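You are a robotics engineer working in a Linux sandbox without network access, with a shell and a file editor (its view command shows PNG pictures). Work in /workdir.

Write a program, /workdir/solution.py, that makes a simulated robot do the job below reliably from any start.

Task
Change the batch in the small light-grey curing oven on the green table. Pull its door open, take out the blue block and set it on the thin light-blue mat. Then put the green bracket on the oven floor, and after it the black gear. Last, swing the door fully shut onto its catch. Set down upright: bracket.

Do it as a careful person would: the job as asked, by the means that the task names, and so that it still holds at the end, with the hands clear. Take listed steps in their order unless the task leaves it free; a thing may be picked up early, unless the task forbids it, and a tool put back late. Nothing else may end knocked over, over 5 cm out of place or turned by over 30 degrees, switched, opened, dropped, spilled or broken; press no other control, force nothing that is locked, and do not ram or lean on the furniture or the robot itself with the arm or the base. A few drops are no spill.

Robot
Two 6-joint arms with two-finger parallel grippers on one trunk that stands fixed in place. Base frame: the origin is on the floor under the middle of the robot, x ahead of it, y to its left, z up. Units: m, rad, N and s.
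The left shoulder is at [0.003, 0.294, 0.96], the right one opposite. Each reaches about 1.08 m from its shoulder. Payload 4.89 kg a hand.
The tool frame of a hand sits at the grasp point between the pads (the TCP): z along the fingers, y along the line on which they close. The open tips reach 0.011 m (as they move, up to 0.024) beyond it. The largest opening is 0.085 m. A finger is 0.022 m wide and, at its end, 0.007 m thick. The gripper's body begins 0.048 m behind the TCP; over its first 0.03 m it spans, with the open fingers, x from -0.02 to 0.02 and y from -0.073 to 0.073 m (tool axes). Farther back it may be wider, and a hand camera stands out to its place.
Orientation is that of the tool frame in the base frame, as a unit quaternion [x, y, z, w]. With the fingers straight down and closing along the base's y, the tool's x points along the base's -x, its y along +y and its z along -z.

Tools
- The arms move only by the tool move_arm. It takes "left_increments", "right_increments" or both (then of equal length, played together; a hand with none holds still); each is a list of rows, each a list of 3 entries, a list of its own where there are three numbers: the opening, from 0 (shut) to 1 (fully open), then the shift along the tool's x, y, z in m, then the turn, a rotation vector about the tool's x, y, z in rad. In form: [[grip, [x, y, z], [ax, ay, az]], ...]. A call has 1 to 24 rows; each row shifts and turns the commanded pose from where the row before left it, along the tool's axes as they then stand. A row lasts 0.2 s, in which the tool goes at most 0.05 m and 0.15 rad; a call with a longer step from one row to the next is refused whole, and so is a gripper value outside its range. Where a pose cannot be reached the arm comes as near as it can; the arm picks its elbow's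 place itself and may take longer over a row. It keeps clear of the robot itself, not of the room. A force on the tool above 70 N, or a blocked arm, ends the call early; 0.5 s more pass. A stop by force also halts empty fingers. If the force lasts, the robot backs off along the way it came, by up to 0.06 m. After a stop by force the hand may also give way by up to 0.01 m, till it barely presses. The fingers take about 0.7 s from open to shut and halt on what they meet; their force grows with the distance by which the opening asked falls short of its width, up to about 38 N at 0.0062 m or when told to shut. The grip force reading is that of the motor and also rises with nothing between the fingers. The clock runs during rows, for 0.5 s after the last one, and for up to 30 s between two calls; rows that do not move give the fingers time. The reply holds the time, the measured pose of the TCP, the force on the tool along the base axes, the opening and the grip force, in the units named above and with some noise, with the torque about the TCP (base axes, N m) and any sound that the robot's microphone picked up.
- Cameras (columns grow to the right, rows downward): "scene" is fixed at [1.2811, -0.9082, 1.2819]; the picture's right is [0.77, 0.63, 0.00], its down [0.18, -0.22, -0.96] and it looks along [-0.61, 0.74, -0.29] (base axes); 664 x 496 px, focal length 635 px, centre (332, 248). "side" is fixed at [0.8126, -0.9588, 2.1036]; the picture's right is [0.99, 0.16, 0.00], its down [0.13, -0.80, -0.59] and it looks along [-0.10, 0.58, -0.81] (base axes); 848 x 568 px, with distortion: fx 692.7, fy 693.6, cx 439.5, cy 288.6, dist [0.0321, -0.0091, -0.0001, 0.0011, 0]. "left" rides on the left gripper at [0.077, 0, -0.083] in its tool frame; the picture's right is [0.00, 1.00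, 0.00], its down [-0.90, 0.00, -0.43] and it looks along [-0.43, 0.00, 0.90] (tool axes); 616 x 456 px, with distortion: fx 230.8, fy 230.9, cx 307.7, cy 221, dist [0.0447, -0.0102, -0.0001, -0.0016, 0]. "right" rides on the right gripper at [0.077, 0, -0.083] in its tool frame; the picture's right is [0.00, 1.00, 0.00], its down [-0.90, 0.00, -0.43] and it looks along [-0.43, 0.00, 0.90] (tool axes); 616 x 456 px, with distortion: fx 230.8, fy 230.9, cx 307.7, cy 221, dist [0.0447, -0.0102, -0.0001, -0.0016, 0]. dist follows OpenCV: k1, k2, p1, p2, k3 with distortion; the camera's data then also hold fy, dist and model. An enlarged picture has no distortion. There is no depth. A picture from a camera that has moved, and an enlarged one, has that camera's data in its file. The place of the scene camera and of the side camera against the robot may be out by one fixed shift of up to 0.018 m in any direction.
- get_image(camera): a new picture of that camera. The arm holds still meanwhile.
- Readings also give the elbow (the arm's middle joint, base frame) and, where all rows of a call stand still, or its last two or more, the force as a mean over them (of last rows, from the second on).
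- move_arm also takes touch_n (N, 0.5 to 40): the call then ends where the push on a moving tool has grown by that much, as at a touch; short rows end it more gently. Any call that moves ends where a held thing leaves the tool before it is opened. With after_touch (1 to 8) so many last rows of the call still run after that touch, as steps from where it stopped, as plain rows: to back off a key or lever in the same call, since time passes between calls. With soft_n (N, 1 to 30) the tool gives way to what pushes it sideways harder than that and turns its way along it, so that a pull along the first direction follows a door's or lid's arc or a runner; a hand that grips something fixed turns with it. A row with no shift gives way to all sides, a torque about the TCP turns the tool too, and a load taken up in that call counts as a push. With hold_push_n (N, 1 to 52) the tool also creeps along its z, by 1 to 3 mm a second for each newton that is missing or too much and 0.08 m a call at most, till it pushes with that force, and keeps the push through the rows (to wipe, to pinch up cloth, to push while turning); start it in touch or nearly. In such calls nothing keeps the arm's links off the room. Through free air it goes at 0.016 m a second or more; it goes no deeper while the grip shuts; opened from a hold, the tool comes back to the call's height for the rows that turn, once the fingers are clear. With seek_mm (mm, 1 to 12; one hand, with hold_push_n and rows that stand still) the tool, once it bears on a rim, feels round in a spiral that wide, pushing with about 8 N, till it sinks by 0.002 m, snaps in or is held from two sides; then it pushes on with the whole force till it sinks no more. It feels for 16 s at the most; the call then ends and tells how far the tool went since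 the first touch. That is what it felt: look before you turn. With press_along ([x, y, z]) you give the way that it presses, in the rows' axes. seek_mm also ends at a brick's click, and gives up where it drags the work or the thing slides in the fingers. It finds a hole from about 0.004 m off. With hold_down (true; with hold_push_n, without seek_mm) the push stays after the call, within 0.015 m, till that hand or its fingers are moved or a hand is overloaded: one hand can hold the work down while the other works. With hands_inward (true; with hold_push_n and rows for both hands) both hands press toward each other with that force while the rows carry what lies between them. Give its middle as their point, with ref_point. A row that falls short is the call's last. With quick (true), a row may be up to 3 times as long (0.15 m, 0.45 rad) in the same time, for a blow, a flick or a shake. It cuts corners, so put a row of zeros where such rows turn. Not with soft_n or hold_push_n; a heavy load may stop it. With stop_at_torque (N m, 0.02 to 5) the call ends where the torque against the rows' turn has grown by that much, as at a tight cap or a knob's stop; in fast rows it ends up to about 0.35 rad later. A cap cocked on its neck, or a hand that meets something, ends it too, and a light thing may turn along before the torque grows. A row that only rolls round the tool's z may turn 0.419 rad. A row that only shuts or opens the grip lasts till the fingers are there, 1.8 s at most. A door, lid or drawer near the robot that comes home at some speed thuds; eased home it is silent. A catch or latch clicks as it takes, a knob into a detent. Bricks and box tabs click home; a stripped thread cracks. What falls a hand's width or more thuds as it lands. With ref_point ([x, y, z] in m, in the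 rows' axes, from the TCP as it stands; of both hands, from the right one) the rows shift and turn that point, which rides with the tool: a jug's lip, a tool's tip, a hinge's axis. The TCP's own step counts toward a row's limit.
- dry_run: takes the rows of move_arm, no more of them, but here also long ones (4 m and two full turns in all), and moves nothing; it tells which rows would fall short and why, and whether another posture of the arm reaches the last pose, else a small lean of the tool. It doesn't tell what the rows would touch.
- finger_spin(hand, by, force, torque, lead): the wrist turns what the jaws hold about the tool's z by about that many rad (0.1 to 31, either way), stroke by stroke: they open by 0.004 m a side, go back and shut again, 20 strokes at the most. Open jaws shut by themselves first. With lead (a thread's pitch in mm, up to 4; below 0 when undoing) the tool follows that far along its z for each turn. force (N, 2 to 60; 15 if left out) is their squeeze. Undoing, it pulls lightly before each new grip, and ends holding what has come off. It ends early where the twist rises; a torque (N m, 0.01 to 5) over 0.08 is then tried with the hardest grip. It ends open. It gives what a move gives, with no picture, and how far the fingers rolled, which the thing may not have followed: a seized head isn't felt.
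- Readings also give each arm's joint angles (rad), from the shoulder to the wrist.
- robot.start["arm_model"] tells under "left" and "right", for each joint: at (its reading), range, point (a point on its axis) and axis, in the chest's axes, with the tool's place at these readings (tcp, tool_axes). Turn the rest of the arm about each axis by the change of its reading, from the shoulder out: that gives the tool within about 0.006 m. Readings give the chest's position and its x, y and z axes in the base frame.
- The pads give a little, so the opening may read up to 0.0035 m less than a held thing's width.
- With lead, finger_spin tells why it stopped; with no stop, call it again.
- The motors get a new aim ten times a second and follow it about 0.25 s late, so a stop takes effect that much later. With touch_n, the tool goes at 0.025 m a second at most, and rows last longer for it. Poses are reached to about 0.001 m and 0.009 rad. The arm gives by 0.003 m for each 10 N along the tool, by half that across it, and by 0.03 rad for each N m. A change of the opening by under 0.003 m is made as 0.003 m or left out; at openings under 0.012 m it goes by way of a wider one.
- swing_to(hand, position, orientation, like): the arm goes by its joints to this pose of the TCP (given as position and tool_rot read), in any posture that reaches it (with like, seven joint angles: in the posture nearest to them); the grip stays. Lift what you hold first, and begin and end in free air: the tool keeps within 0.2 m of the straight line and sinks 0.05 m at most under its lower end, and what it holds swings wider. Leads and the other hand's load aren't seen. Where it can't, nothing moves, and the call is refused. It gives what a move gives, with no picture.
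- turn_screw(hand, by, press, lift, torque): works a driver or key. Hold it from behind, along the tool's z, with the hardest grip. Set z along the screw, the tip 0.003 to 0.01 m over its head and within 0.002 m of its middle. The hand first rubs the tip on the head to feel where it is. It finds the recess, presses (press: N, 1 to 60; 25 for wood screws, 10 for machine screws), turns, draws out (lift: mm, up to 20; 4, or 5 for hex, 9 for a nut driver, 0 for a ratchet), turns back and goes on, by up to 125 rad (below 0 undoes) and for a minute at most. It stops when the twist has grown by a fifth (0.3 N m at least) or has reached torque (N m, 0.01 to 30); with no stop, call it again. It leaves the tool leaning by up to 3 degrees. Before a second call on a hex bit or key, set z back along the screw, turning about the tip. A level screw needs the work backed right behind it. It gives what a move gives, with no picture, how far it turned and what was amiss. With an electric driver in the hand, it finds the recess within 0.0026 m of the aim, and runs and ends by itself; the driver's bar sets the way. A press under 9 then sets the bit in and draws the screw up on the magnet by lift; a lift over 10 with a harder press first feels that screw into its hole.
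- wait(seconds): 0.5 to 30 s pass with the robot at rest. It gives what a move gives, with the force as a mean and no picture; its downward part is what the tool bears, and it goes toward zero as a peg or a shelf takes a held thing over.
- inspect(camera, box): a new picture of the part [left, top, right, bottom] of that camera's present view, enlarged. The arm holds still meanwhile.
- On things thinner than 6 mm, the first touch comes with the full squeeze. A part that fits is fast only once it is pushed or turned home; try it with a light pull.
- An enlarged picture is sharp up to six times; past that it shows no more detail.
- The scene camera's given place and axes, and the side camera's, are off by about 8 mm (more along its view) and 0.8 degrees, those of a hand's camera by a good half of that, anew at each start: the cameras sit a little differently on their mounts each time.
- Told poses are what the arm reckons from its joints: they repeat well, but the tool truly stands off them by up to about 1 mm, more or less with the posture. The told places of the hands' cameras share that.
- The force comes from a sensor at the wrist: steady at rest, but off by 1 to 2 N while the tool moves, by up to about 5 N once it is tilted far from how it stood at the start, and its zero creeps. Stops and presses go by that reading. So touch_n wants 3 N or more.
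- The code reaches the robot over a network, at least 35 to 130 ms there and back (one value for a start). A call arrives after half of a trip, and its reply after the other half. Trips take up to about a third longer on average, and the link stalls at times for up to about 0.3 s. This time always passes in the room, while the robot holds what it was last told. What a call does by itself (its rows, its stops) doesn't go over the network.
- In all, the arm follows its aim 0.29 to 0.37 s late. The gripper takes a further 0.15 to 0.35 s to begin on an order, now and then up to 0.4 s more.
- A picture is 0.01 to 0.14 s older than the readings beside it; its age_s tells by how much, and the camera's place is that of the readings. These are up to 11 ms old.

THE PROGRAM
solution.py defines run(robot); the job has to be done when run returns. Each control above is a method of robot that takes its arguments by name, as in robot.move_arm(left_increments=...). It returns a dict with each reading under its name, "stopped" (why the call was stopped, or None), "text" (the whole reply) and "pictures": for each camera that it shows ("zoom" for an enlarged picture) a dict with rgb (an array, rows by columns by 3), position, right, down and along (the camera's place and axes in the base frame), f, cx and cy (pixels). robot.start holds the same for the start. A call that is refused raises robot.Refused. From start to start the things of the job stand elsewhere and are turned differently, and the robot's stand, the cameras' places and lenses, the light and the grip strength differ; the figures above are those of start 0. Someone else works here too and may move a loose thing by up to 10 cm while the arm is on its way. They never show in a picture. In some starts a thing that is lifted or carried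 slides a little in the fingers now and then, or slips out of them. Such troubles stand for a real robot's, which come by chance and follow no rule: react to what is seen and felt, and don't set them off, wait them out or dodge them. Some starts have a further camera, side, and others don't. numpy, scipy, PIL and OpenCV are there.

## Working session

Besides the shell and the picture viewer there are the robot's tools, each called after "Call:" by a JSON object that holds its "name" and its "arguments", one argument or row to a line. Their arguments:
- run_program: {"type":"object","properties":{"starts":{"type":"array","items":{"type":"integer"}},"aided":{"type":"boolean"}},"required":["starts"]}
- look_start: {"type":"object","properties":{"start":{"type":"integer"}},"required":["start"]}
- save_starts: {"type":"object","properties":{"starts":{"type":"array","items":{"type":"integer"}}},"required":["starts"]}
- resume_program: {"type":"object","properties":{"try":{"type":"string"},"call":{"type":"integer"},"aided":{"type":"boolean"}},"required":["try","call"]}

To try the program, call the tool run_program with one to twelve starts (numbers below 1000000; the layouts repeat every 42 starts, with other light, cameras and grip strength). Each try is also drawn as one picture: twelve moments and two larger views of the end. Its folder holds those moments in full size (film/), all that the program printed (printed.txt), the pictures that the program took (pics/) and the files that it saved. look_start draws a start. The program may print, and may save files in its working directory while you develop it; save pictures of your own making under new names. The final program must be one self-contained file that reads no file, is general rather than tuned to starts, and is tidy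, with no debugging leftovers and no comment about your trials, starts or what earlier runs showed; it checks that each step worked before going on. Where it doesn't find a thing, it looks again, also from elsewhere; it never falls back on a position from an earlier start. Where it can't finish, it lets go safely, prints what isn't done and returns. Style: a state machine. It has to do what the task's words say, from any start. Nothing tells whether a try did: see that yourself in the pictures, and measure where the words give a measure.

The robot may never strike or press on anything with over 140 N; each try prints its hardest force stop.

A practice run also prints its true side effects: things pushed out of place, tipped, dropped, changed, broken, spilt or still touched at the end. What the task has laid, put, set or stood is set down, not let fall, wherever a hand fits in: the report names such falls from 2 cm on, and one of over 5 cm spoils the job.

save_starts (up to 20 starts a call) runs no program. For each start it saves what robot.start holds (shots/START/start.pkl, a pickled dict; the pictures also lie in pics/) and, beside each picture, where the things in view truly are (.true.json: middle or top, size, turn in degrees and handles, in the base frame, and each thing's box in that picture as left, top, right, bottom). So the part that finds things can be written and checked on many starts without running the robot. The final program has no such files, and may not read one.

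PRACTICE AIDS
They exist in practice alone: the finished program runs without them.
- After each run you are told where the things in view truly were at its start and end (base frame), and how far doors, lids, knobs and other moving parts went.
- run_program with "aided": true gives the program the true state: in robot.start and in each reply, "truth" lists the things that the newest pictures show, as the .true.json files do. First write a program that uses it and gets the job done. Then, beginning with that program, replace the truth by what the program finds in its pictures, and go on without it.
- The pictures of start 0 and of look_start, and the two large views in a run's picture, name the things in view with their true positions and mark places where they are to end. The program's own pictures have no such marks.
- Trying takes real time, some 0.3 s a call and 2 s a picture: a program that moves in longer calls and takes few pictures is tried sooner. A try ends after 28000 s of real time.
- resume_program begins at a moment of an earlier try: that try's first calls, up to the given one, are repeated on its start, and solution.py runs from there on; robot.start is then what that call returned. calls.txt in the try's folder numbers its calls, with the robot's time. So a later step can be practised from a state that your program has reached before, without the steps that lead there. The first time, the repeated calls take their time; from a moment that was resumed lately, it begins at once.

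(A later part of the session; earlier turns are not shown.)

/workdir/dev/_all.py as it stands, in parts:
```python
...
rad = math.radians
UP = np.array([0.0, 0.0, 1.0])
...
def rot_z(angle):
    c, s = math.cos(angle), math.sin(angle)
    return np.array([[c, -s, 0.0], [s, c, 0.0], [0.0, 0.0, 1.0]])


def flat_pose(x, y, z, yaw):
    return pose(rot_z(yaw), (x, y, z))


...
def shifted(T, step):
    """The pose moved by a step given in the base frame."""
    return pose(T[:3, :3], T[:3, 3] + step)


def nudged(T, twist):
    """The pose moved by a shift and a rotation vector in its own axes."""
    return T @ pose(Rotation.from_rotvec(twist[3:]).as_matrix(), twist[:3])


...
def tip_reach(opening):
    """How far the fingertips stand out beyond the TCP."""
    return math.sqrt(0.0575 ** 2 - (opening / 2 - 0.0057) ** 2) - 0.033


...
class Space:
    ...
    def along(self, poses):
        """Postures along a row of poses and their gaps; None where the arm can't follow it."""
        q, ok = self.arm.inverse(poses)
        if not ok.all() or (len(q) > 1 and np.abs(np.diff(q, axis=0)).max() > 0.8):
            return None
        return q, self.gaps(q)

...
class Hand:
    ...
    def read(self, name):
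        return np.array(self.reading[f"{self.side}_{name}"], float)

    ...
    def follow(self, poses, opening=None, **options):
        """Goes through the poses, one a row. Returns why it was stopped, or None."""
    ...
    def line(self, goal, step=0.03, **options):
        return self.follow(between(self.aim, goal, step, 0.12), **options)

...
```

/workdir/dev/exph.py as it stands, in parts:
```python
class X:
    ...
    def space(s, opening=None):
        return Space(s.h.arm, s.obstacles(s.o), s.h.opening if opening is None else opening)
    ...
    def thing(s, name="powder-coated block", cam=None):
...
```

```bash
cd /workdir && cat src/c_world.py src/d_motion.py
```

```text
# ---------------------------------------------------------------------------
# The things of the job. The oven's frame has its origin on the floor under the hinge,
# x along the shut door toward the handle and y into the oven.
# ---------------------------------------------------------------------------

TABLE_Z, MAT_Z, FLOOR_Z = 0.900, 0.903, 0.940
OVEN_LO, OVEN_HI = np.array([-0.004, 0.021, TABLE_Z]), np.array([0.399, 0.382, 1.200])
CAVITY_LO, CAVITY_HI = np.array([0.018, 0.021, FLOOR_Z]), np.array([0.297, 0.358, 1.170])
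DOOR_LO, DOOR_HI = np.array([-0.003, 0.003, 0.930]), np.array([0.298, 0.019, 1.168])
HANDLE = np.array([0.256, -0.032, 1.049])
HANDLE_RADIUS, HANDLE_HALF = 0.006, 0.063
DIAL = ((0.33, -0.002, 1.01), (0.37, 0.021, 1.05))
BENCH = ((-0.12, -0.32, 0.0), (2.4, 0.6, TABLE_Z))
BACK_WALL = ((-0.1, 0.41, 0.0), (2.4, 0.9, 2.2))
ROBOT_BODY = [((-0.13, -0.56, 0.74), (0.17, 0.56, 0.80)), ((-0.085, -0.03, 0.8), (-0.02, 0.03, 1.75)),
              ((-0.12, -0.09, 1.62), (0.08, 0.09, 1.85))]


def oven_walls():
    (x0, y0, z0), (x1, y1, z1) = OVEN_LO, OVEN_HI
    (a0, _, c0), (a1, b1, c1) = CAVITY_LO, CAVITY_HI
    return [((x0, y0, z0), (x1, y1, c0)), ((x0, y0, c1), (x1, y1, z1)), ((x0, y0, z0), (a0, y1, z1)),
            ((a1, y0, z0), (x1, y1, z1)), ((x0, b1, z0), (x1, y1, z1))]


def door_pose(oven, angle):
    return oven @ pose(rot_z(-angle))


def door_boxes(with_handle=True):
    boxes = [(DOOR_LO, DOOR_HI)]
    if with_handle:
        boxes.append((HANDLE - (HANDLE_RADIUS, HANDLE_RADIUS, HANDLE_HALF), HANDLE + (HANDLE_RADIUS, 0.032, HANDLE_HALF)))
    return boxes


class Boxes:
    """Boxes, given by two corners, that stand square to one frame."""

    def __init__(self, T, corners):
        corners = np.array(corners, np.float32).reshape(-1, 2, 3)
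        self.rot, self.pos = T[:3, :3].astype(np.float32), T[:3, 3].astype(np.float32)
        self.middle, self.half = corners.mean(1), (corners[:, 1] - corners[:, 0]) / 2

    def distance(self, points):
        p = np.moveaxis((points.astype(np.float32) - self.pos) @ self.rot, -1, 0).copy()
        nearest = np.full(p.shape[1:], 9.0, np.float32)
        for middle, half in zip(self.middle, self.half):
            out = [np.maximum(np.abs(p[k] - middle[k]) - half[k], 0) for k in range(3)]
            np.minimum(nearest, out[0] * out[0] + out[1] * out[1] + out[2] * out[2], out=nearest)
        return np.sqrt(nearest)


class Balls:
    """An obstacle made of balls."""

    def __init__(self, middles, radii):
        self.middles, self.radii = middles.astype(np.float32), radii.astype(np.float32)

    def distance(self, points):
        p = points.astype(np.float32)
        square = (p * p).sum(-1)[..., None] - 2 * p @ self.middles.T + (self.middles ** 2).sum(-1)
        return (np.sqrt(np.maximum(square, 0)) - self.radii).min(-1)


def gap_between(a, b):
    """For each posture, the least gap between two sets of balls."""
    (A, ra), (B, rb) = a, b
    square = (A * A).sum(-1)[:, :, None] - 2 * A @ B.transpose(0, 2, 1) + (B * B).sum(-1)[:, None]
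    return (np.sqrt(np.maximum(square, 0)) - ra[:, None] - rb).min((1, 2))


class Space:
    """Tells how clear of its surroundings an arm is, and finds ways through them."""

    def __init__(self, arm, obstacles, opening, load=None):
        self.arm, self.obstacles = arm, obstacles
        self.hand = hand_balls(opening)
        self.tips = finger_balls(opening) if load is None else np.vstack([finger_balls(opening), load])

    def gaps(self, q):
        """Least gaps of the arm, of the hand, and of the fingers with their load, for each posture."""
        shoulder, upper, fore, wrist, tool = self.arm.balls(q, np.vstack([self.hand, self.tips]))
        middles = np.concatenate([part[0] for part in (upper, fore, wrist, tool)], 1)
        radii = np.concatenate([part[1] for part in (upper, fore, wrist, tool)])
        gap = np.min([obstacle.distance(middles) for obstacle in self.obstacles], 0) - radii
        tips, hand = len(self.tips), len(self.tips) + len(self.hand)
        outer = (tool[0][:, -hand::2], tool[1][-hand::2])
        trunk = (np.concatenate([shoulder[0], upper[0][:, ::2]], 1), np.concatenate([shoulder[1], upper[1][::2]]))
        ends = (np.concatenate([wrist[0], tool[0][:, :-tips:2], fore[0][:, -4:]], 1),
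                np.concatenate([wrist[1], tool[1][:-tips:2], fore[1][-4:]]))
        own = np.minimum(gap_between(ends, trunk), gap_between(outer, fore)) - 0.005
        return np.column_stack([np.minimum(gap[:, :-hand].min(1), own), gap[:, -hand:-tips].min(1), gap[:, -tips:].min(1)])

    def along(self, poses):
        """Postures along a row of poses and their gaps; None where the arm can't follow it."""
        q, ok = self.arm.inverse(poses)
        if not ok.all() or (len(q) > 1 and np.abs(np.diff(q, axis=0)).max() > 0.8):
            return None
        return q, self.gaps(q)

    def route(self, start, goal, margin=0.03, rounds=1500):
        """Corners of a free way through joint space, or None."""
        weight = np.array([0.7, 0.7, 0.5, 0.3, 0.3, 0.1])
        ends = np.array([start, goal])
        end_gap = self.gaps(ends) - 0.003
        rng = np.random.default_rng(0)

        def length(a, b):
            return np.linalg.norm((a - b) * weight, axis=-1)

        def free_part(a, b):
            q = np.linspace(a, b, 2 + int(length(a, b) / 0.015))[1:]
            away = length(q[:, None], ends)
            need = np.minimum(margin, (end_gap + 0.12 * away[:, :, None]).min(1))
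            good = (self.arm.allowed(q) | (away[:, 0] < 0.05)) & (self.gaps(q) >= need).all(1)
            return q[:np.argmin(np.append(good, False))], good.all()

        def branch(tree, k):
            nodes, parents = tree
            return [] if k < 0 else branch(tree, parents[k]) + [nodes[k]]

        def grow(tree, aim, limit):
            nodes, parents = tree
            k = int(np.argmin(length(np.array(nodes), aim)))
            part = min(1.0, limit / max(length(nodes[k], aim), 1e-9))
            q, whole = free_part(nodes[k], nodes[k] + part * (aim - nodes[k]))
            if len(q) == 0:
                return None, False
            nodes.append(q[-1] if whole else q[len(q) // 2])
            parents.append(k)
            return nodes[-1], whole and part == 1.0

        if free_part(start, goal)[1]:
            return ends
        trees = [([start], [-1]), ([goal], [-1])]
        low, high = np.maximum(ends.min(0) - 1.0, JOINT_LOW), np.minimum(ends.max(0) + 1.0, JOINT_HIGH)
        for k in range(rounds):
            new, _ = grow(trees[k % 2], rng.uniform(low, high), 0.25)
            if new is not None and grow(trees[1 - k % 2], new, 9.0)[1]:
                way = branch(trees[0], len(trees[0][0]) - 1) + branch(trees[1], len(trees[1][0]) - 1)[-2::-1]
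                break
        else:
            return None
        for _ in range(80):
            if len(way) < 3:
                break
            i, j = np.sort(rng.choice(len(way) - 1, 2, replace=False))
            a, b = (way[k] + rng.random() * (way[k + 1] - way[k]) for k in (i, j))
            if free_part(a, b)[1]:
                way = way[:i + 1] + [a, b] + way[j + 1:]
        return np.array(way)


# ---------------------------------------------------------------------------
# Moving a hand
# ---------------------------------------------------------------------------

class Hand:
    """One arm with its gripper and camera; turns poses into the rows of move_arm."""

    def __init__(self, robot, side):
        self.robot, self.side = robot, side
        self.arm = Arm(side, robot.start)
        self.reading = robot.start
        self.aim = self.measured()
        self.opening = MAX_OPENING

    def read(self, name):
        return np.array(self.reading[f"{self.side}_{name}"], float)

    def measured(self):
        return pose(Rotation.from_quat(self.read("tool_rot")).as_matrix(), self.read("position"))

    def joints(self):
        return np.delete(self.read("joint angles"), 2)

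    def width(self):
        return float(self.read("grip_width"))

    def force(self):
        return self.read("mean force" if f"{self.side}_mean force" in self.reading else "ft_force")

    def follow(self, poses, opening=None, **options):
        """Goes through the poses, one a row. Returns why it was stopped, or None."""
        if opening is not None:
            self.opening = opening
        grip = float(np.clip(self.opening / MAX_OPENING, 0, 1))
        for first in range(0, len(poses), 24):
            rows = []
            for T in poses[first:first + 24]:
                step = np.linalg.inv(self.aim) @ T
                rows.append([grip, step[:3, 3].tolist(), Rotation.from_matrix(step[:3, :3]).as_rotvec().tolist()])
                self.aim = T
            self.reading = self.robot.move_arm(**{f"{self.side}_increments": rows}, **options)
            debug_move(self, len(rows), options)  # DBG
            why = self.reading["stopped"] or next((name for name in self.reading if "out of reach" in name), None)
            if why or "hold_push_n" in options:
                self.aim = self.measured()
            if why:
                return why
        return None

    def line(self, goal, step=0.03, **options):
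        return self.follow(between(self.aim, goal, step, 0.12), **options)

    def travel(self, way, step=0.045, **options):
        """Follows the corners of a way through joint space."""
        fine = np.vstack([np.linspace(a, b, 2 + int(np.abs(b - a).max() / 0.01))[1:] for a, b in zip(way, way[1:])])
        path = self.arm.forward(fine)
        turns = Rotation.from_matrix(path[:-1, :3, :3].transpose(0, 2, 1) @ path[1:, :3, :3]).magnitude()
        shifts = np.linalg.norm(np.diff(path[:, :3, 3], axis=0), axis=1)
        cost = np.max([turns / 0.125, shifts / step, np.abs(np.diff(fine, axis=0)).max(1, initial=0) / 0.2], 0)
        progress = np.append(0, np.cumsum(cost))
        marks = np.linspace(0, progress[-1], math.ceil(progress[-1]) + 1)[1:]
        q = np.column_stack([np.interp(marks, progress, column) for column in fine.T])
        poses, last = [], self.aim
        for T in self.arm.forward(np.vstack([q[:-1], way[-1:]])):
            poses.extend(between(last, T, 0.049, 0.145))
            last = T
        return self.follow(poses, **options)

    def grip(self, opening):
        return self.follow([self.aim], opening)

    def rest(self, seconds=0.5):
        self.reading = self.robot.wait(seconds=seconds)
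```

```bash
cd /workdir && cat dev/build.sh dev/dbg.py dev/exph.py dev/exp1.py dev/exp2.py dev/lib.py
```

```text
#!/bin/bash
# build.sh [exp file] : dev build
cd /workdir
if [ -n "$1" ]; then cat $(ls src/*.py) dev/dbg.py $1 > solution.py; else cat src/*.py dev/dbg.py > solution.py; fi
python3 -m py_compile solution.py
import time as _time
def debug_move(hand, n, options):
    r = hand.reading
    g = pose_gap(hand.aim, hand.measured())
    snd = [l for l in r["text"].split("\n") if not l.startswith(("left_", "right_", "chest", "clock", "left joints", "right joints"))]
    print(f"  [{hand.robot._n}] t={r['clock']:.1f} {hand.side[0]} n={n} {options or ''} off={g[0]*1000:.1f}mm/{g[1]:.3f} F={hand.force().round(1)} w={hand.width():.4f} gf={hand.read('grasp_force')} {r['stopped'] or ''} {snd or ''}")


def truth_of(reply, name):
    for t in reply.get("truth", []):
        if t["name"] == name:
            return t


def true_oven(start):
    d = truth_of(start, "curing oven door")
    c, p = np.array(d["centre"]), np.array(d["pivot"])
    a = math.degrees(math.atan2(c[1] - p[1], c[0] - p[0])) + d["now"]
    return flat_pose(p[0], p[1], 0, rad(round((a - 3.5) / 45) * 45))


class X:
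    def __init__(s, robot, O, side, angle):
        s.robot, s.O, s.angle = robot, O, angle
        if "arm_model" not in robot.start:
            robot.start["arm_model"] = {"left": {"point": [[0.06, 0.42, 0]]}, "right": {"point": [[0.06, -0.42, 0]]}}
        s.h, s.o = Hand(robot, side), Hand(robot, "left" if side == "right" else "right")
        s.h.opening = min(0.085, s.h.width())
    def obstacles(s, other):
        parts = other.arm.balls(other.joints(), hand_balls(0.085))
        return [Boxes(s.O, oven_walls() + [DIAL, BENCH, BACK_WALL, ((-.07, -.39, .9), (.38, .02, .905))]), Boxes(door_pose(s.O, s.angle), door_boxes()), Boxes(np.eye(4), ROBOT_BODY),
                Balls(np.vstack([p[0][0] for p in parts]), np.concatenate([p[1] for p in parts]) + 0.025)]
    def space(s, opening=None):
        return Space(s.h.arm, s.obstacles(s.o), s.h.opening if opening is None else opening)
    def goq(s, hand, q):
        w = Space(hand.arm, s.obstacles(s.o if hand is s.h else s.h), hand.opening).route(hand.arm.inverse(hand.aim)[0][0], q)
        assert hand.travel(w) is None
    def go(s, T):
        r = s.space().along(T[None]); print("go", r[0].round(2), r[1].round(3))
        s.goq(s.h, r[0][0])
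    def T(s, p, hd, pitch, roll=0):
        return s.O @ pose(tool_axes(rad(hd), rad(pitch), rad(roll)), p)
    def tip(s, p, hd, pitch, w=0):
        """pose whose lowest fingertip edge is at p"""
        return nudged(s.T(p, hd, pitch), np.array([0.011, 0, -tip_reach(w), 0, 0, 0]))
    def thing(s, name="powder-coated block", cam=None):
        r = s.robot.get_image(camera=cam or s.h.side)
        t = truth_of(r, name)
        if t is None:
            print(name, "unseen"); return None
        p = apply(np.linalg.inv(s.O), t["centre"]); y = (t["yaw"] - math.degrees(yaw_of(s.O))) % 360
        print(name, p.round(3), round(y), "tilt", t.get("tilt"))
        return p, y
def run(robot):
    O = true_oven(robot.start)
    yaw = yaw_of(O)
    h, o = Hand(robot, "right"), Hand(robot, "left")
    def obstacles(me, other, angle, handle=True):
        parts = other.arm.balls(other.joints(), hand_balls(0.085))
        return [Boxes(O, oven_walls() + [DIAL, BENCH, BACK_WALL]), Boxes(door_pose(O, angle), door_boxes(handle)), Boxes(np.eye(4), ROBOT_BODY),
                Balls(np.vstack([p[0][0] for p in parts]), np.concatenate([p[1] for p in parts]))]
    def go(hand, other, q, angle):
        t = _time.time()
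        w = Space(hand.arm, obstacles(hand, other, angle), 0.085).route(hand.arm.inverse(hand.aim)[0][0], q)
        print("route", None if w is None else len(w), _time.time() - t)
        hand.travel(w)
    def look(u, v, z, hd, pitch, roll, angle):
        for d in (0, 10, -10, 20, -20):
            T = O @ pose(tool_axes(rad(hd + d), rad(pitch), rad(roll)), (u, v, z))
            r = Space(h.arm, obstacles(h, o, angle), 0.085).along(T[None])
            if r is not None and r[1].min() > 0.01:
                go(h, o, r[0][0], angle)
                h.rest()
                rr = robot.get_image(camera="right")
                rr = robot.inspect(camera="right", box=[130, 20, 486, 284])
                print("look", robot._n, u, v, z, hd + d, r[1].round(3), r[0].round(2))
                return
        print("no look", u, v, z)
    go(o, h, np.array([-0.7, -0.55, 1.6, 1.05, 1.57, 0.0]), 0)
    look(0.2, -0.2, 1.3, 90, 65, 180, 0)
    look(0.45, -0.15, 1.12, 130, 50, 180, 0)
    def hp(a, rel):
        return door_pose(O, a) @ pose(tool_axes(rad(90 + rel), rad(45), math.pi), HANDLE)
    back = np.array([0, 0, -1.0, 0, 0, 0])
    g = nudged(hp(0, -10), back * 0.008)
    pre = nudged(g, back * 0.07)
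    go(h, o, h.arm.inverse(pre)[0][0], 0)
    h.grip(0.05)
    robot.inspect(camera="right", box=[130, 20, 486, 284])
    h.line(g, 0.02, touch_n=10)
    h.grip(0)
    h.rest(); print(h.force())
    robot.get_image(camera="right"); robot.get_image(camera="scene")
    arc = [nudged(hp(rad(a), -10 + 0.4 * a), back * 0.008) for a in list(np.arange(0.5, 5, 0.5)) + list(np.arange(5, 101, 5))]
    print(Space(h.arm, obstacles(h, o, rad(100), False), 0.012).along(np.array(arc))[0].round(2)[::4])
    for part in (arc[:2], arc[2:5], arc[5:9], arc[9:16], arc[16:23], arc[23:]):
        h.follow(part)
        print(truth_of(robot.get_image(camera="scene"), "curing oven door"))
    h.grip(0.05)
    h.line(nudged(h.aim, back * 0.07))
    h.grip(0.085)
    A = rad(100)
    look(0.16, -0.1, 1.05, 90, 20, 0, A)
    look(0.12, -0.15, 1.03, 70, 12, 0, A)
    look(0.26, -0.1, 1.08, 115, 25, 0, A)
    look(0.16, -0.2, 1.2, 90, 40, 0, A)
    robot.get_image(camera="scene")
    robot.inspect(camera="scene", box=[220, 100, 540, 330])
def run(robot):
    x = X(robot, flat_pose(0.496, 0.097, 0, rad(-45)), "right", rad(100)); h = x.h
    x.goq(x.o, np.array([-0.2, -0.3, 1.4, 1.1, 1.57, 0.0]))
    h.line(nudged(h.aim, np.array([0, 0, -0.05, 0, 0, 0])))
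    h.grip(0.0)
    x.go(x.tip((0.17, -0.05, 1.0), 100, 30))
    p, y = x.thing()
    c = p + 0.033 * np.array([math.cos(rad(y)), math.sin(rad(y)), 0]) * (-1 if math.sin(rad(y)) > 0 else 1)
    above = x.tip((c[0], c[1], 0.975), 100, 30)
    print(x.space().along(between(h.aim, above))[1].min(0))
    h.line(above); h.rest(); print("zero", h.force())
    robot.inspect(camera="right", box=[200, 120, 416, 280])
    h.line(shifted(above, -0.015 * UP), 0.002, touch_n=4); h.rest()
    print("touch", h.force(), apply(np.linalg.inv(x.O), apply(h.measured(), (-0.011, 0, tip_reach(0)))))
    for k in range(3):
        goal = shifted(h.aim, x.O[:3, :3] @ (0, -0.05, 0))
        h.line(goal, 0.007, hold_push_n=6, press_along=(h.aim[:3, :3].T @ -UP).tolist())
        print("tip", x.O[:3, :3].T @ h.force(), apply(np.linalg.inv(x.O), apply(h.measured(), (-0.011, 0, tip_reach(0)))))
        x.thing()
    h.line(shifted(h.aim, 0.02 * UP))
    x.thing()
import sys,glob,pickle,json,os,importlib
sys.path.insert(0,'/workdir/dev')
src=''.join(open(f).read() for f in sorted(glob.glob('/workdir/src/*.py')))
open('/workdir/dev/_all.py','w').write(src)
from _all import *
import _all as S
from summ import truth
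from summ2 import frame
from mont import mont
def start(s): return pickle.load(open(f'/workdir/shots/{s}/start.pkl','rb'))
def oven_true(s):
    p,a=frame(truth(s)); return flat_pose(p[0],p[1],0,a)
def load_view(png,cam=None):
    d=json.load(open(png[:-4]+'.json')); d['rgb']=cv2.imread(png)[:,:,::-1]
    return View(d,cam or png[:-4].split('_')[-1])
def joints(st,side): return np.delete(np.array(st[side+'_joint angles']),2)
def canvas(v,k=2): return cv2.resize(v.rgb[:,:,::-1],None,fx=k,fy=k,interpolation=cv2.INTER_CUBIC)
def dline(im,v,a,b,col=(0,0,255),k=2):
    p=v.project(np.linspace(a,b,20)); p=p[v.inside(p,-300)]
    if len(p)>1: cv2.polylines(im,[np.round(((p+.5)*k-.5)*16).astype(np.int32)],False,col,1,cv2.LINE_AA,4)
def dbox(im,v,T,lo,hi,col=(0,0,255),k=2):
    import itertools
    C=np.array(list(itertools.product(*zip(lo,hi))));W=apply(T,C)
    for i in range(8):
        for j in range(i):
            if bin(i^j).count('1')==1: dline(im,v,W[i],W[j],col,k)
def dballs(im,v,C,r,col=(0,255,0),k=2):
    p=v.project(C); d=(C-v.T[:3,3])@v.T[:3,2]
    m=np.zeros(im.shape[:2],np.uint8)
    for a,b,c in zip(p,r,d):
        if c>0.05 and v.inside(a,-200): cv2.circle(m,tuple(np.round((a+.5)*k-.5).astype(int).tolist()),int(round(b*v.f[0]/c*k)),255,-1)
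    cs,_=cv2.findContours(m,cv2.RETR_LIST,cv2.CHAIN_APPROX_NONE); cv2.drawContours(im,cs,-1,col,1)
def ortho(v,O,axis,val,ra,rb,res=0.001,gamma=1,grid=0.02):
    a=np.arange(ra[0],ra[1],res);b=np.arange(rb[1],rb[0],-res);A,B=np.meshgrid(a,b)
    P=np.insert(np.stack([A,B],-1),axis,val,axis=-1);p=v.project(apply(O,P)).astype(np.float32)
    im=cv2.remap(v.rgb[:,:,::-1],p[...,0],p[...,1],cv2.INTER_CUBIC);im=(255*(im/255.)**gamma).astype(np.uint8)
    o=im.copy()
    for x in np.arange(np.ceil(ra[0]/grid)*grid,ra[1],grid):
        i=int(round((x-ra[0])/res));cv2.line(o,(i,0),(i,len(b)),(0,0,255),1);cv2.putText(im,'%.2f'%x,(i+2,len(b)-5),0,.4,(0,0,255),1)
    for y in np.arange(np.ceil(rb[0]/grid)*grid,rb[1],grid):
        i=int(round((rb[1]-y)/res));cv2.line(o,(0,i),(len(a),i),(0,0,255),1);cv2.putText(im,'%.2f'%y,(2,i-2),0,.4,(0,0,255),1)
    return cv2.addWeighted(im,.7,o,.3,0)
```

```bash
cd /workdir && cat dev/measure.py dev/feas.py dev/blocks.py dev/summ.py dev/summ2.py; cat shots/2/pics/000_scene.true.json | head -120; ls shots/2 shots/2/pics
```

```text
from lib import *
import itertools
PAR=dict(x0=-0.002,x1=0.400,xc0=0.010,xc1=0.299,y0=0.02,y1=0.38,zf=0.94,zc=1.18,zt=1.21,ov=0.003,dx0=0.0,dx1=0.303,dy0=0.0,dy1=0.018,dz0=0.93,dz1=1.172,sx0=0.317,sx1=0.389,sz0=1.122,sz1=1.148,sy=0.017,yb=0.37,bx1=0.403,by0=0.02,ty0=0.02,tx0=-0.004)
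def edges(p,ang,eye):
    g=type('g',(),p);E=[]
    def e(a,b,s,door=False,tag=''): E.append((np.array(a,float),np.array(b,float),np.array(s,float),door,tag))
    Z=(0,0,0)
    e((g.xc1+.008,g.y0,g.zf),(g.x1,g.y0,g.zf),(0,0,-1),tag='panel foot')
    e((g.x1,g.y0,g.zf),(g.x1,g.y1,g.zf),(0,0,-1),tag='side foot')
    e((g.xc1+.008,g.ty0,g.zc),(g.x1,g.ty0,g.zc),(0,0,1),tag='panel head')
    if eye[0]>g.x1+.03: e((g.x1+g.ov,g.y0,g.zc),(g.x1+g.ov,g.y1,g.zc),(0,0,1),tag='side head')
    if eye[0]<g.x1-.01: e((g.x1,g.y0,g.zf),(g.x1,g.y0,g.zc),(1,0,0),tag='panel right')
    else: e((g.x1,g.y1,g.zf),(g.x1,g.y1,g.zc),(0,1,0),tag='side back')
    e((g.sx0,g.sy,g.sz0),(g.sx1,g.sy,g.sz0),(0,0,1),tag='disp');e((g.sx0,g.sy,g.sz1),(g.sx1,g.sy,g.sz1),(0,0,-1),tag='disp')
    e((g.sx0,g.sy,g.sz0),(g.sx0,g.sy,g.sz1),(1,0,0),tag='disp');e((g.sx1,g.sy,g.sz0),(g.sx1,g.sy,g.sz1),(-1,0,0),tag='disp')
    if eye[2]>g.zt+.03:
        e((g.tx0,g.y1+g.ov,g.zt),(g.x1+g.ov,g.y1+g.ov,g.zt),(0,-1,0),tag='top back')
        if eye[0]>g.tx0: e((g.tx0,g.y0,g.zt),(g.tx0,g.y1,g.zt),(1,0,0),tag='top left')
        if eye[0]<g.x1: e((g.x1+g.ov,g.y0,g.zt),(g.x1+g.ov,g.y1,g.zt),(-1,0,0),tag='top right')
        e((g.tx0,g.ty0,g.zt),(g.x1,g.ty0,g.zt),(0,0,1),tag='top front')
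    e((g.xc1+.02,g.by0,.9),(g.x1,g.by0,.9),Z,tag='base front')
    if ang==0:
        y=g.dy0 if eye[0]<g.dx1 else g.dy1
        e((g.dx1,y,g.dz0+.015),(g.dx1,y,g.dz1),(-1,0,0),tag='door right')
        e((g.dx0,g.dy0,g.dz0),(g.dx1,g.dy0,g.dz0),(0,0,1),tag='door foot')
        if eye[2]>g.dz1: e((g.dx0+.02,g.dy1,g.dz1),(g.dx1,g.dy1,g.dz1),(0,-1,0),tag='door head')
        if eye[0]>0: e((g.dx0,g.dy0,g.dz0),(g.dx0,g.dy0,g.dz1),Z,tag='door left')
    else:
        e((g.xc0+.01,g.ty0,g.zc),(g.xc1,g.ty0,g.zc),(0,0,1),tag='lintel')
        e((g.xc1,g.y0,g.zf),(g.xc1,g.y0+.1,g.zf),(-1,0,0),tag='floor right')
        e((g.xc0,g.y0,g.zf+.02),(g.xc0,g.y0,g.zc),Z,tag='jamb')
        e((g.xc0,g.y0,g.zf),(g.xc1,g.y0,g.zf),(0,0,1),tag='sill')
    return E
def samples(p,ang,eye,n=12):
    E=edges(p,ang,eye);t=np.linspace(.1,.9,n)[:,None]
    return (np.vstack([a+t*(b-a) for a,b,*_ in E]),np.vstack([np.tile((b-a)/np.linalg.norm(b-a),(n,1)) for a,b,*_ in E]),np.vstack([np.tile(s,(n,1)) for a,b,s,*_ in E]),sum([[x[-1]]*n for x in E],[]))
def hidden(eye,P,boxes):
    d=P-eye;h=np.zeros(len(P),bool)
    for lo,hi in boxes:
        a=(np.array(lo)+.003-eye)/d;b=(np.array(hi)-.003-eye)/d
        t0=np.minimum(a,b).max(1);t1=np.maximum(a,b).min(1)
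        h|=(t0<t1)&(t0<1)&(t1>0)
    return h
def meas(v,grey,P,D,Sd,reach):
    px=v.project(P);t=v.project(P+D*1e-3)-px;t/=np.linalg.norm(t,axis=1,keepdims=True)+1e-9
    n=t[:,::-1]*[1,-1];sg=np.sign(((v.project(P+Sd*1e-3)-px)*n).sum(1))
    off=np.arange(-reach,reach+.01,.5)
    pts=px[:,None,None]+off[None,:,None,None]*n[:,None,None]+np.array([-2,0,2.])[None,None,:,None]*t[:,None,None]
    prof=ndimage.map_coordinates(grey,[pts[...,1],pts[...,0]],order=1,mode='nearest').mean(-1)
    g=ndimage.gaussian_filter1d(prof,1.5,axis=1,order=1)*2
    g=np.where(sg[:,None]==0,np.abs(g),g*sg[:,None])
    k=np.clip((g*np.exp(-.5*(off/reach)**2)).argmax(1),1,len(off)-2);i=np.arange(len(P))
    a,b,c=g[i,k-1],g[i,k],g[i,k+1];sub=np.clip(.5*(a-c)/np.minimum(a-2*b+c,-1e-6),-1,1)
    return px+(off[k]+.5*sub)[:,None]*n,n,np.clip(b/25,0,1)*(b>6)*v.inside(px,4)
if __name__=='__main__':
    V=[];P='runs/006_start2/pics/'
    for n in '005_right 006_zoom 009_right 010_zoom 014_zoom 019_right 000_right'.split(): V.append((load_view(P+n+'.png'),oven_true(2),0,'h2'))
    for n in '040_right 041_zoom 045_right 046_zoom 049_right 050_zoom 054_right 055_zoom'.split(): V.append((load_view(P+n+'.png'),oven_true(2),1,'h2'))
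    for n,a in (('057_zoom',1),('056_scene',1)): V.append((load_view(P+n+'.png'),oven_true(2),a,'s2'))
    for n in ('001_zoom','002_zoom'): V.append((load_view('runs/005_start2/pics/'+n+'.png'),oven_true(2),0,'s2'))
    for s in (0,4,5,7,9,10,11,12,13,14,17,18):
        st=start(s)
        for c in('scene','side'):
            if c in st['pictures']: V.append((View(st['pictures'][c],c),oven_true(s),0,f'{c}{s}_'))
    cams=sorted({v[3] for v in V});keys=list(PAR);x=np.r_[[PAR[k] for k in keys],np.zeros(6*len(cams))];x0=x.copy()
    sig=np.r_[np.full(len(keys),.02),np.concatenate([[.003]*3+[.005]*3 if c=='h2' else [.008]*3+[.009]*3 for c in cams])]
    G=[cv2.cvtColor(v[0].rgb,cv2.COLOR_RGB2GRAY).astype(np.float32) for v in V]
    def cam(x,i): 
        j=len(keys)+6*cams.index(V[i][3]);return nudged(V[i][0].told,x[j:j+6])
    for it,reach in enumerate((.014,.01,.006,.004,.003,.003)):
        p=dict(zip(keys,x));M=[]
        for i,(v,O,ang,c) in enumerate(V):
            v.T=cam(x,i);eye=apply(np.linalg.inv(O),v.T[:3,3]);Pp,D,Sd,tags=samples(p,ang,eye)
            W=apply(O,Pp);dep=np.median(np.linalg.norm(W-v.T[:3,3],axis=1))
            tg,n,w=meas(v,G[i],W,D@O[:3,:3].T,Sd@O[:3,:3].T,max(2.5,round(reach*v.f[0]/dep*(1 if c=='h2' else 1.3))))
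            w*=~hidden(eye,Pp,[((0,.02,.9),(.4,.38,1.21))] +[((0,0,.93),(.303,.018,1.17))] if ang==0 else [((.3,.02,.9),(.4,.38,1.21)),((0,.02,1.18),(.4,.38,1.21))])
            M.append((eye,tg,n,w,tags))
        def res(x,split=False):
            p=dict(zip(keys,x));r=[]
            for i,(v,O,ang,c) in enumerate(V):
                eye,tg,n,w,_=M[i];Pp=samples(p,ang,eye)[0]
                d=((v.project(apply(O,Pp),cam(x,i))-tg)*n).sum(1)
                r.append(d if split else np.sign(d)*np.sqrt(np.log1p((d/(.7 if it>1 else 2))**2))*w)
            return r if split else np.concatenate(r+[(x-x0)/sig])
        x=optimize.least_squares(res,x,x_scale=sig,max_nfev=8).x
    print({k:round(float(a),4) for k,a in zip(keys,x)});print([(c,x[len(keys)+6*i:][:6].round(4)) for i,c in enumerate(cams)][:4])
    R=res(x,True);import collections;T=collections.defaultdict(list)
    for (eye,tg,n,w,tags),d,vv in zip(M,R,V):
        for t,a,b in zip(tags,w,d):
            if a>.3: T[t,vv[3]=='h2'].append(b)
    for t in sorted(T): print(t,len(T[t]),np.median(np.abs(T[t])).round(2),end='; ')
    ims=[];p=dict(zip(keys,x))
    for i in (0,3,13,9):
        v,O,ang,c=V[i];v.T=cam(x,i);im=canvas(v)
        for a,b,*_ in edges(p,ang,M[i][0]): dline(im,v,apply(O,a),apply(O,b))
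        ims.append(im)
    mont(ims,'dev/m1.png',2,1000)
    pickle.dump({c:x[len(keys)+6*i:][:6] for i,c in enumerate(cams)},open('dev/cams.pkl','wb'))
from lib import *
import itertools
def primary(s):
    st=start(s);O=oven_true(s);arms=[Arm(k,st) for k in('left','right')]
    return min(arms,key=lambda a:np.linalg.norm(apply(np.linalg.inv(O),a.base)[:2]-(0.16,-0.65))),O
def obst(O,ang=rad(100)):
    return [Boxes(O, oven_walls() + [DIAL, BENCH, BACK_WALL,((-.07,-.39,.9),(.38,.02,.905))]), Boxes(door_pose(O, ang), door_boxes()), Boxes(np.eye(4), ROBOT_BODY)]
def best(sp,O,x,y,yaw,deltas=(0,),offs=(0,.012,.024)):
    T=[];inf=[]
    for flip,d,p,s,roll in itertools.product((0,180),deltas,(22,26,30,35,40,47,55,65),offs,(0,-6,6,180)):
        hd=rad(yaw+flip);
        if math.sin(hd+rad(d))<0.2 and p<60: continue
        p=rad(p);z=FLOOR_Z+.004+.0212*math.sin(p)+.011*math.cos(p)+(.004 if abs(roll)==6 else 0)
        c=np.array([x,y])-np.array([math.cos(hd),math.sin(hd)])*s
        T.append(O@pose(tool_axes(hd+rad(d),p,rad(roll)),(c[0],c[1],z)));inf.append((yaw+flip,d,round(math.degrees(p)),s,roll))
    q,ok=sp.arm.inverse(np.array(T))
    if not ok.any(): return -1,None
    g=sp.gaps(q[ok]);m=np.where(g[:,2]>0.001,g[:,:2].min(1),-.5);k=m.argmax()
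    return m[k],[i for i,o in zip(inf,ok) if o][k]
if __name__=='__main__':
  for s in (2,37,8,7,3,21,32,14,36):
    a,O=primary(s);sp=Space(a,obst(O),.075)
    print('start',s,a.side,apply(np.linalg.inv(O),a.base)[:2].round(2))
    for y in (.27,.23,.19,.15,.11,.075):
        print('%.2f'%y,end=' ')
        for x in (.085,.16,.24):
            print(''.join((lambda m:'#' if m>.012 else '+' if m>.006 else '-' if m>0 else '.')(best(sp,O,x,y,yaw)[0]) for yaw in range(170,0,-10)),end=' | ')
        print()
from lib import *
from feas import primary
B={}
for s in sorted(int(x) for x in os.listdir('/workdir/shots')):
    T=truth(s);O=oven_true(s)
    if 'powder-coated block' in T:
        t=T['powder-coated block'];p=apply(np.linalg.inv(O),t['centre'])
        B.setdefault(s%42,[]).append((round(float(p[0]),3),round(float(p[1]),3),int((t['yaw']-np.degrees(yaw_of(O)))%180)))
if __name__=='__main__':
  for l in range(42):
    a,O=primary(l);b=apply(np.linalg.inv(O),a.base)[:2]
    print(l,a.side,b.round(2),set(B.get(l,[])), np.linalg.norm(b-B[l][0][:2]).round(3) if l in B else '')
import json,glob,pickle,numpy as np,sys,os
def truth(s):
    T={}
    for f in glob.glob(f'/workdir/shots/{s}/pics/*.true.json'):
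        for t in json.load(open(f))['things']: T[t['name']]=t
    return T
if __name__=='__main__':
  for s in range(46):
    if not os.path.exists(f'/workdir/shots/{s}'): continue
    T=truth(s); st=pickle.load(open(f'/workdir/shots/{s}/start.pkl','rb'))
    d=T.get('curing oven door')
    o=f"{s:2d} cz={st['chest position'][2]:.2f} "
    if d:
        c=np.array(d['centre']);p=np.array(d['pivot']);h=np.array(d['handles'][0])
        o+=f"piv={p} h={h} ax={d['axis'][2]} r={np.linalg.norm((h-p)[:2]):.3f} ang={np.degrees(np.arctan2(*(c-p)[1::-1])):.0f} {d['shut_open']} now={d['now']}"
    print(o)
    for n,t in T.items():
        if n!='curing oven door': print('      ',n,t.get('centre'),t.get('size'),t.get('yaw'),t.get('foot_top_z'))
import sys; sys.path.insert(0,'/workdir/dev')
from summ import *
def frame(T):
    d=T['curing oven door'];c=np.array(d['centre']);p=np.array(d['pivot'])
    a=np.degrees(np.arctan2(*(c-p)[1::-1])); a=np.radians(round((a-3.5)/45)*45)
    return p[:2],a
if __name__=='__main__':
  for s in range(46):
    T=truth(s); p,a=frame(T)
    R=np.array([[np.cos(a),np.sin(a)],[-np.sin(a),np.cos(a)]])
    f=lambda x:'(%6.3f %6.3f)'%tuple(R@(np.array(x[:2])-p))
    o=f"{s:2d} a={np.degrees(a):4.0f} base{f([0,0])} L{f([.06,.42])} R{f([.06,-.42])}"
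    for n,k in (('powder-coated block','blk'),('repair mat','mat'),('freshly painted bracket','br'),('greasy gear','g')):
        if n in T: o+=f" {k}{f(T[n]['centre'])}"+(f"{(T[n]['yaw']-np.degrees(a)+180)%360-180:5.0f}" if k!='g' else '')
        else: o+=' '*24
    print(o)
  T=truth(12);p,a=frame(T);R=np.array([[np.cos(a),np.sin(a)],[-np.sin(a),np.cos(a)]])
  for n,t in T.items():
    for k in('centre','top','pivot'):
        if k in t: print(n,k,f(t[k]),t[k][2])
    if 'handles' in t: print(n,'h',f(t['handles'][0]))
{"time_s": 0.0, "things": [{"name": "curing oven door", "centre": [0.609, -0.002, 1.049], "handles": [[0.655, -0.106, 1.049]], "moves": "turns", "axis": [0.0, 0.0, -1.0], "pivot": [0.496, 0.097, 0.93], "now": 0.0, "shut_open": [0.0, 105.0], "box": [235, 136, 439, 300]}, {"name": "powder-coated block", "centre": [0.801, 0.176, 0.952], "size": [0.09, 0.05, 0.025], "yaw": -94.0, "tilt": 0, "foot_top_z": [0.94, 0.965]}, {"name": "repair mat", "centre": [0.448, -0.109, 0.901], "size": [0.25, 0.4, 0.003], "yaw": 135.0, "tilt": 0, "foot_top_z": [0.9, 0.903], "box": [124, 303, 393, 445]}, {"name": "freshly painted bracket", "centre": [0.678, -0.369, 0.93], "size": [0.1, 0.05, 0.06], "yaw": 17.0, "tilt": 0, "foot_top_z": [0.9, 0.96], "box": [531, 342, 603, 406]}, {"name": "greasy gear", "centre": [0.849, -0.183, 0.922], "size": [0.059, 0.059, 0.04], "yaw": 45.0, "tilt": 3, "foot_top_z": [0.899, 0.944], "box": [510, 286, 532, 320]}, {"name": "strap buckle", "centre": [0.389, -0.147, 0.909], "size": [0.126, 0.023, 0.013], "yaw": 143.0, "tilt": 0, "foot_top_z": [0.903, 0.916], "box": [207, 364, 313, 380]}, {"name": "curing oven dial", "centre": [0.75, -0.142, 1.03], "handles": [[0.749, -0.142, 1.03]], "moves": "turns", "axis": [0.71, 0.71, 0.0], "pivot": [0.757, -0.135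, 1.03], "now": -0.0, "shut_open": [0.0, 270.0], "box": [460, 224, 482, 246]}, {"name": "wooden box corner", "centre": [0.812, -0.289, 0.935], "size": [0.12, 0.08, 0.07], "yaw": -45.0, "tilt": 0, "foot_top_z": [0.9, 0.97], "box": [529, 282, 631, 353]}]}shots/2:
pics
start.pkl

shots/2/pics:
000_left.json
000_left.png
000_left.true.json
000_right.json
000_right.png
000_right.true.json
000_scene.json
000_scene.png
000_scene.true.json
000_side.json
000_side.png
000_side.true.json
```

```bash
cd /workdir && cat runs/010_start2/printed.txt | cut -c1-260; cat runs/010_start2/calls.txt | tail -30 | cut -c1-200; ls runs/010_start2 runs/010_start2/pics
```

```text
  [2] t=33.4 l n=4  off=0.4mm/0.008 F=[-0.8  1.2 -0.1] w=0.0853 gf=0.2  
  [3] t=34.5 r n=2  off=1.5mm/0.011 F=[-0.3  0.3  0.6] w=0.0504 gf=0.0  
  [4] t=36.2 r n=1  off=1.7mm/0.011 F=[0.3 0.7 0.8] w=0.0000 gf=20.3  
go [[0.11 0.23 2.23 3.32 0.86 2.62]] [[0.073 0.102 0.092]]
  [5] t=42.0 r n=24  off=0.9mm/0.009 F=[ 0.2  0.4 -0.7] w=0.0000 gf=19.7  
  [6] t=44.5 r n=9  off=2.1mm/0.008 F=[ 1.  -0.1 -0.6] w=0.0000 gf=20.0  
powder-coated block [0.16  0.272 0.952] 311 tilt 0
[0.00021375 0.01836063 0.03528112]
  [8] t=48.1 r n=10  off=4.9mm/0.008 F=[ 1.3 -0.4 -0.7] w=0.0000 gf=20.1  
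zero [ 1.42 -0.32 -0.61]
  [11] t=51.0 r n=8 {'touch_n': 4} off=5.1mm/0.008 F=[ 1.1 -0.2  0.5] w=0.0000 gf=16.4 stopped in row 6 (right hand): the force on the tool changed by as much as was asked; the commanded pose now lies on the row's line, as far along as the tool got ["stopped i
touch [ 1.02 -0.24  0.2 ] [0.17987452 0.24613627 0.96483894]
  [13] t=54.3 r n=8 {'hold_push_n': 6, 'press_along': [-0.8618867607610872, 0.0013197347333186449, 0.5070990730863097]} off=0.7mm/0.012 F=[2.9 1.6 6.2] w=0.0000 gf=17.0  
tip [0.91923882 3.18198052 6.2       ] [0.1804188  0.19676648 0.96483027]
powder-coated block [0.161 0.224 0.952] 311 tilt 0
  [15] t=56.6 r n=8 {'hold_push_n': 6, 'press_along': [-0.8681102007922904, -0.00011198454613259301, 0.4963715007328988]} off=0.4mm/0.003 F=[2.8 1.2 5. ] w=0.0000 gf=17.6  
tip [1.13137085 2.82842712 5.        ] [0.18080902 0.14685126 0.96498022]
powder-coated block [0.161 0.175 0.952] 311 tilt 0
  [17] t=59.0 r n=8 {'hold_push_n': 6, 'press_along': [-0.8665058516216295, -0.0003838767755550143, 0.49916676746764294]} off=0.7mm/0.002 F=[2.2 1.5 4.9] w=0.0000 gf=17.0  
tip [0.49497475 2.61629509 4.9       ] [0.18015117 0.09677921 0.96516789]
powder-coated block [0.16  0.124 0.952] 311 tilt 0
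  [19] t=60.1 r n=1  off=3.7mm/0.009 F=[ 1.2  0.1 -0.8] w=0.0000 gf=20.0  
powder-coated block [0.16  0.124 0.952] 311 tilt 0
20 22.2 s move_arm
21 22.3 s get_image
22 23.8 s move_arm
23 23.8 s get_image
24 25.9 s move_arm
25 25.9 s get_image
26 28.0 s move_arm
27 28.1 s get_image
28 30.0 s move_arm
29 30.0 s get_image
30 31.9 s move_arm
31 33.4 s move_arm
32 34.5 s move_arm
33 36.2 s move_arm
34 42.0 s move_arm
35 44.5 s move_arm
36 44.5 s get_image
37 48.1 s move_arm
38 49.2 s wait
39 49.2 s inspect
40 51.0 s move_arm
41 52.0 s wait
42 54.3 s move_arm
43 54.3 s get_image
44 56.6 s move_arm
45 56.7 s get_image
46 59.0 s move_arm
47 59.0 s get_image
48 60.1 s move_arm
49 60.1 s get_image
runs/010_start2:
calls.txt
film
film.png
pics
printed.txt
solution.py

runs/010_start2/pics:
045_right.json
045_right.png
049_zoom.json
049_zoom.png
054_right.json
054_right.png
056_right.json
056_right.png
058_right.json
058_right.png
061_right.json
061_right.png
```

View /workdir/start0/pics/000_scene.png

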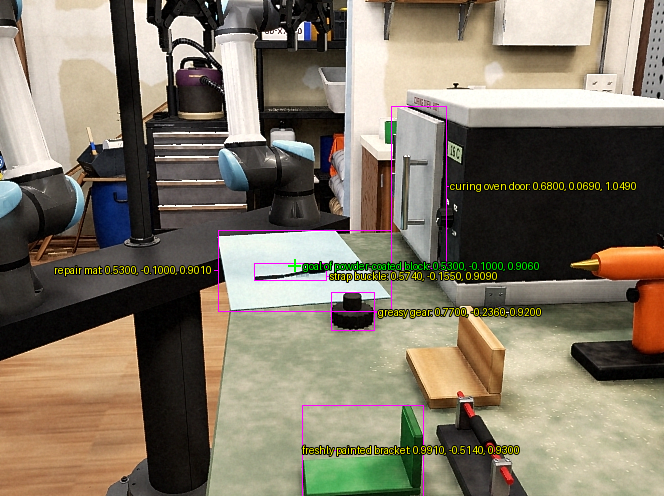

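```bash
cd /workdir && cat > dev/exp3.py <<'EOF'
def run(robot):
    x = X(robot, flat_pose(0.496, 0.097, 0, rad(-45)), "right", rad(100)); h = x.h
    def push(turn, hd, pitch, k=0.04, parts=3):
        p, y = x.thing()
        th = rad(y % 180)
        u = np.array([math.cos(th), math.sin(th), 0]); n = np.cross(UP, u) * (-1 if turn > 0 else 1)
        if turn > 0 and y % 180 > 135: u, n = -u, -n
        c = p + 0.034 * u + (0.025 + 0.009) * n
        piv = p - k * u
        def at(a, extra=0.0, z=0.945):
            w = piv + rot_z(a) @ (c + extra * n - piv)
            T = x.T((w[0], w[1], z + 0.011 * math.cos(rad(pitch))), hd, pitch)
            return nudged(T, np.array([0, 0, -tip_reach(0), 0, 0, 0]))
        path = [at(a) for a in np.linspace(0, rad(turn), 4 * parts + 1)]
        print("gaps", x.space().along(np.array(path))[1].min(0))
        h.line(shifted(h.aim, 0.01 * UP))
        h.line(at(0, 0.01, 0.98))
        h.line(at(0, 0.01), 0.01)
        h.line(at(0), 0.005)
        for j in range(parts):
            h.follow(path[1 + 4 * j:5 + 4 * j])
            print("want", y + turn * (j + 1) / parts, (piv + rot_z(rad(turn * (j + 1) / parts)) @ (p - piv)).round(3)); x.thing()
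        h.line(at(rad(turn), 0.006)); h.line(at(rad(turn), 0.006, 0.98))
    push(-60, 95, 35)
    push(45, 100, 35)
    x.thing()
EOF
sed -i 's/^    snd = .*/    snd = [l[:90] for l in r["text"].split("\\n") if not l.startswith(("left_", "right_", "chest", "clock", "left joints", "right joints", "stopped"))]/; s/{options or ..}/{list(options) or ""}/' dev/dbg.py
python3 - <<'EOF'
s=open('/workdir/dev/dbg.py').read()
s=s.replace('{list(options) or ""}',"{list(options) or ''}").replace("{r['stopped'] or ''}","{(r['stopped'] or '')[:70]}")
open('/workdir/dev/dbg.py','w').write(s)
EOF
cat dev/exph.py dev/exp3.py > dev/_e.py; dev/build.sh dev/_e.py
```

```text
(no output)
```

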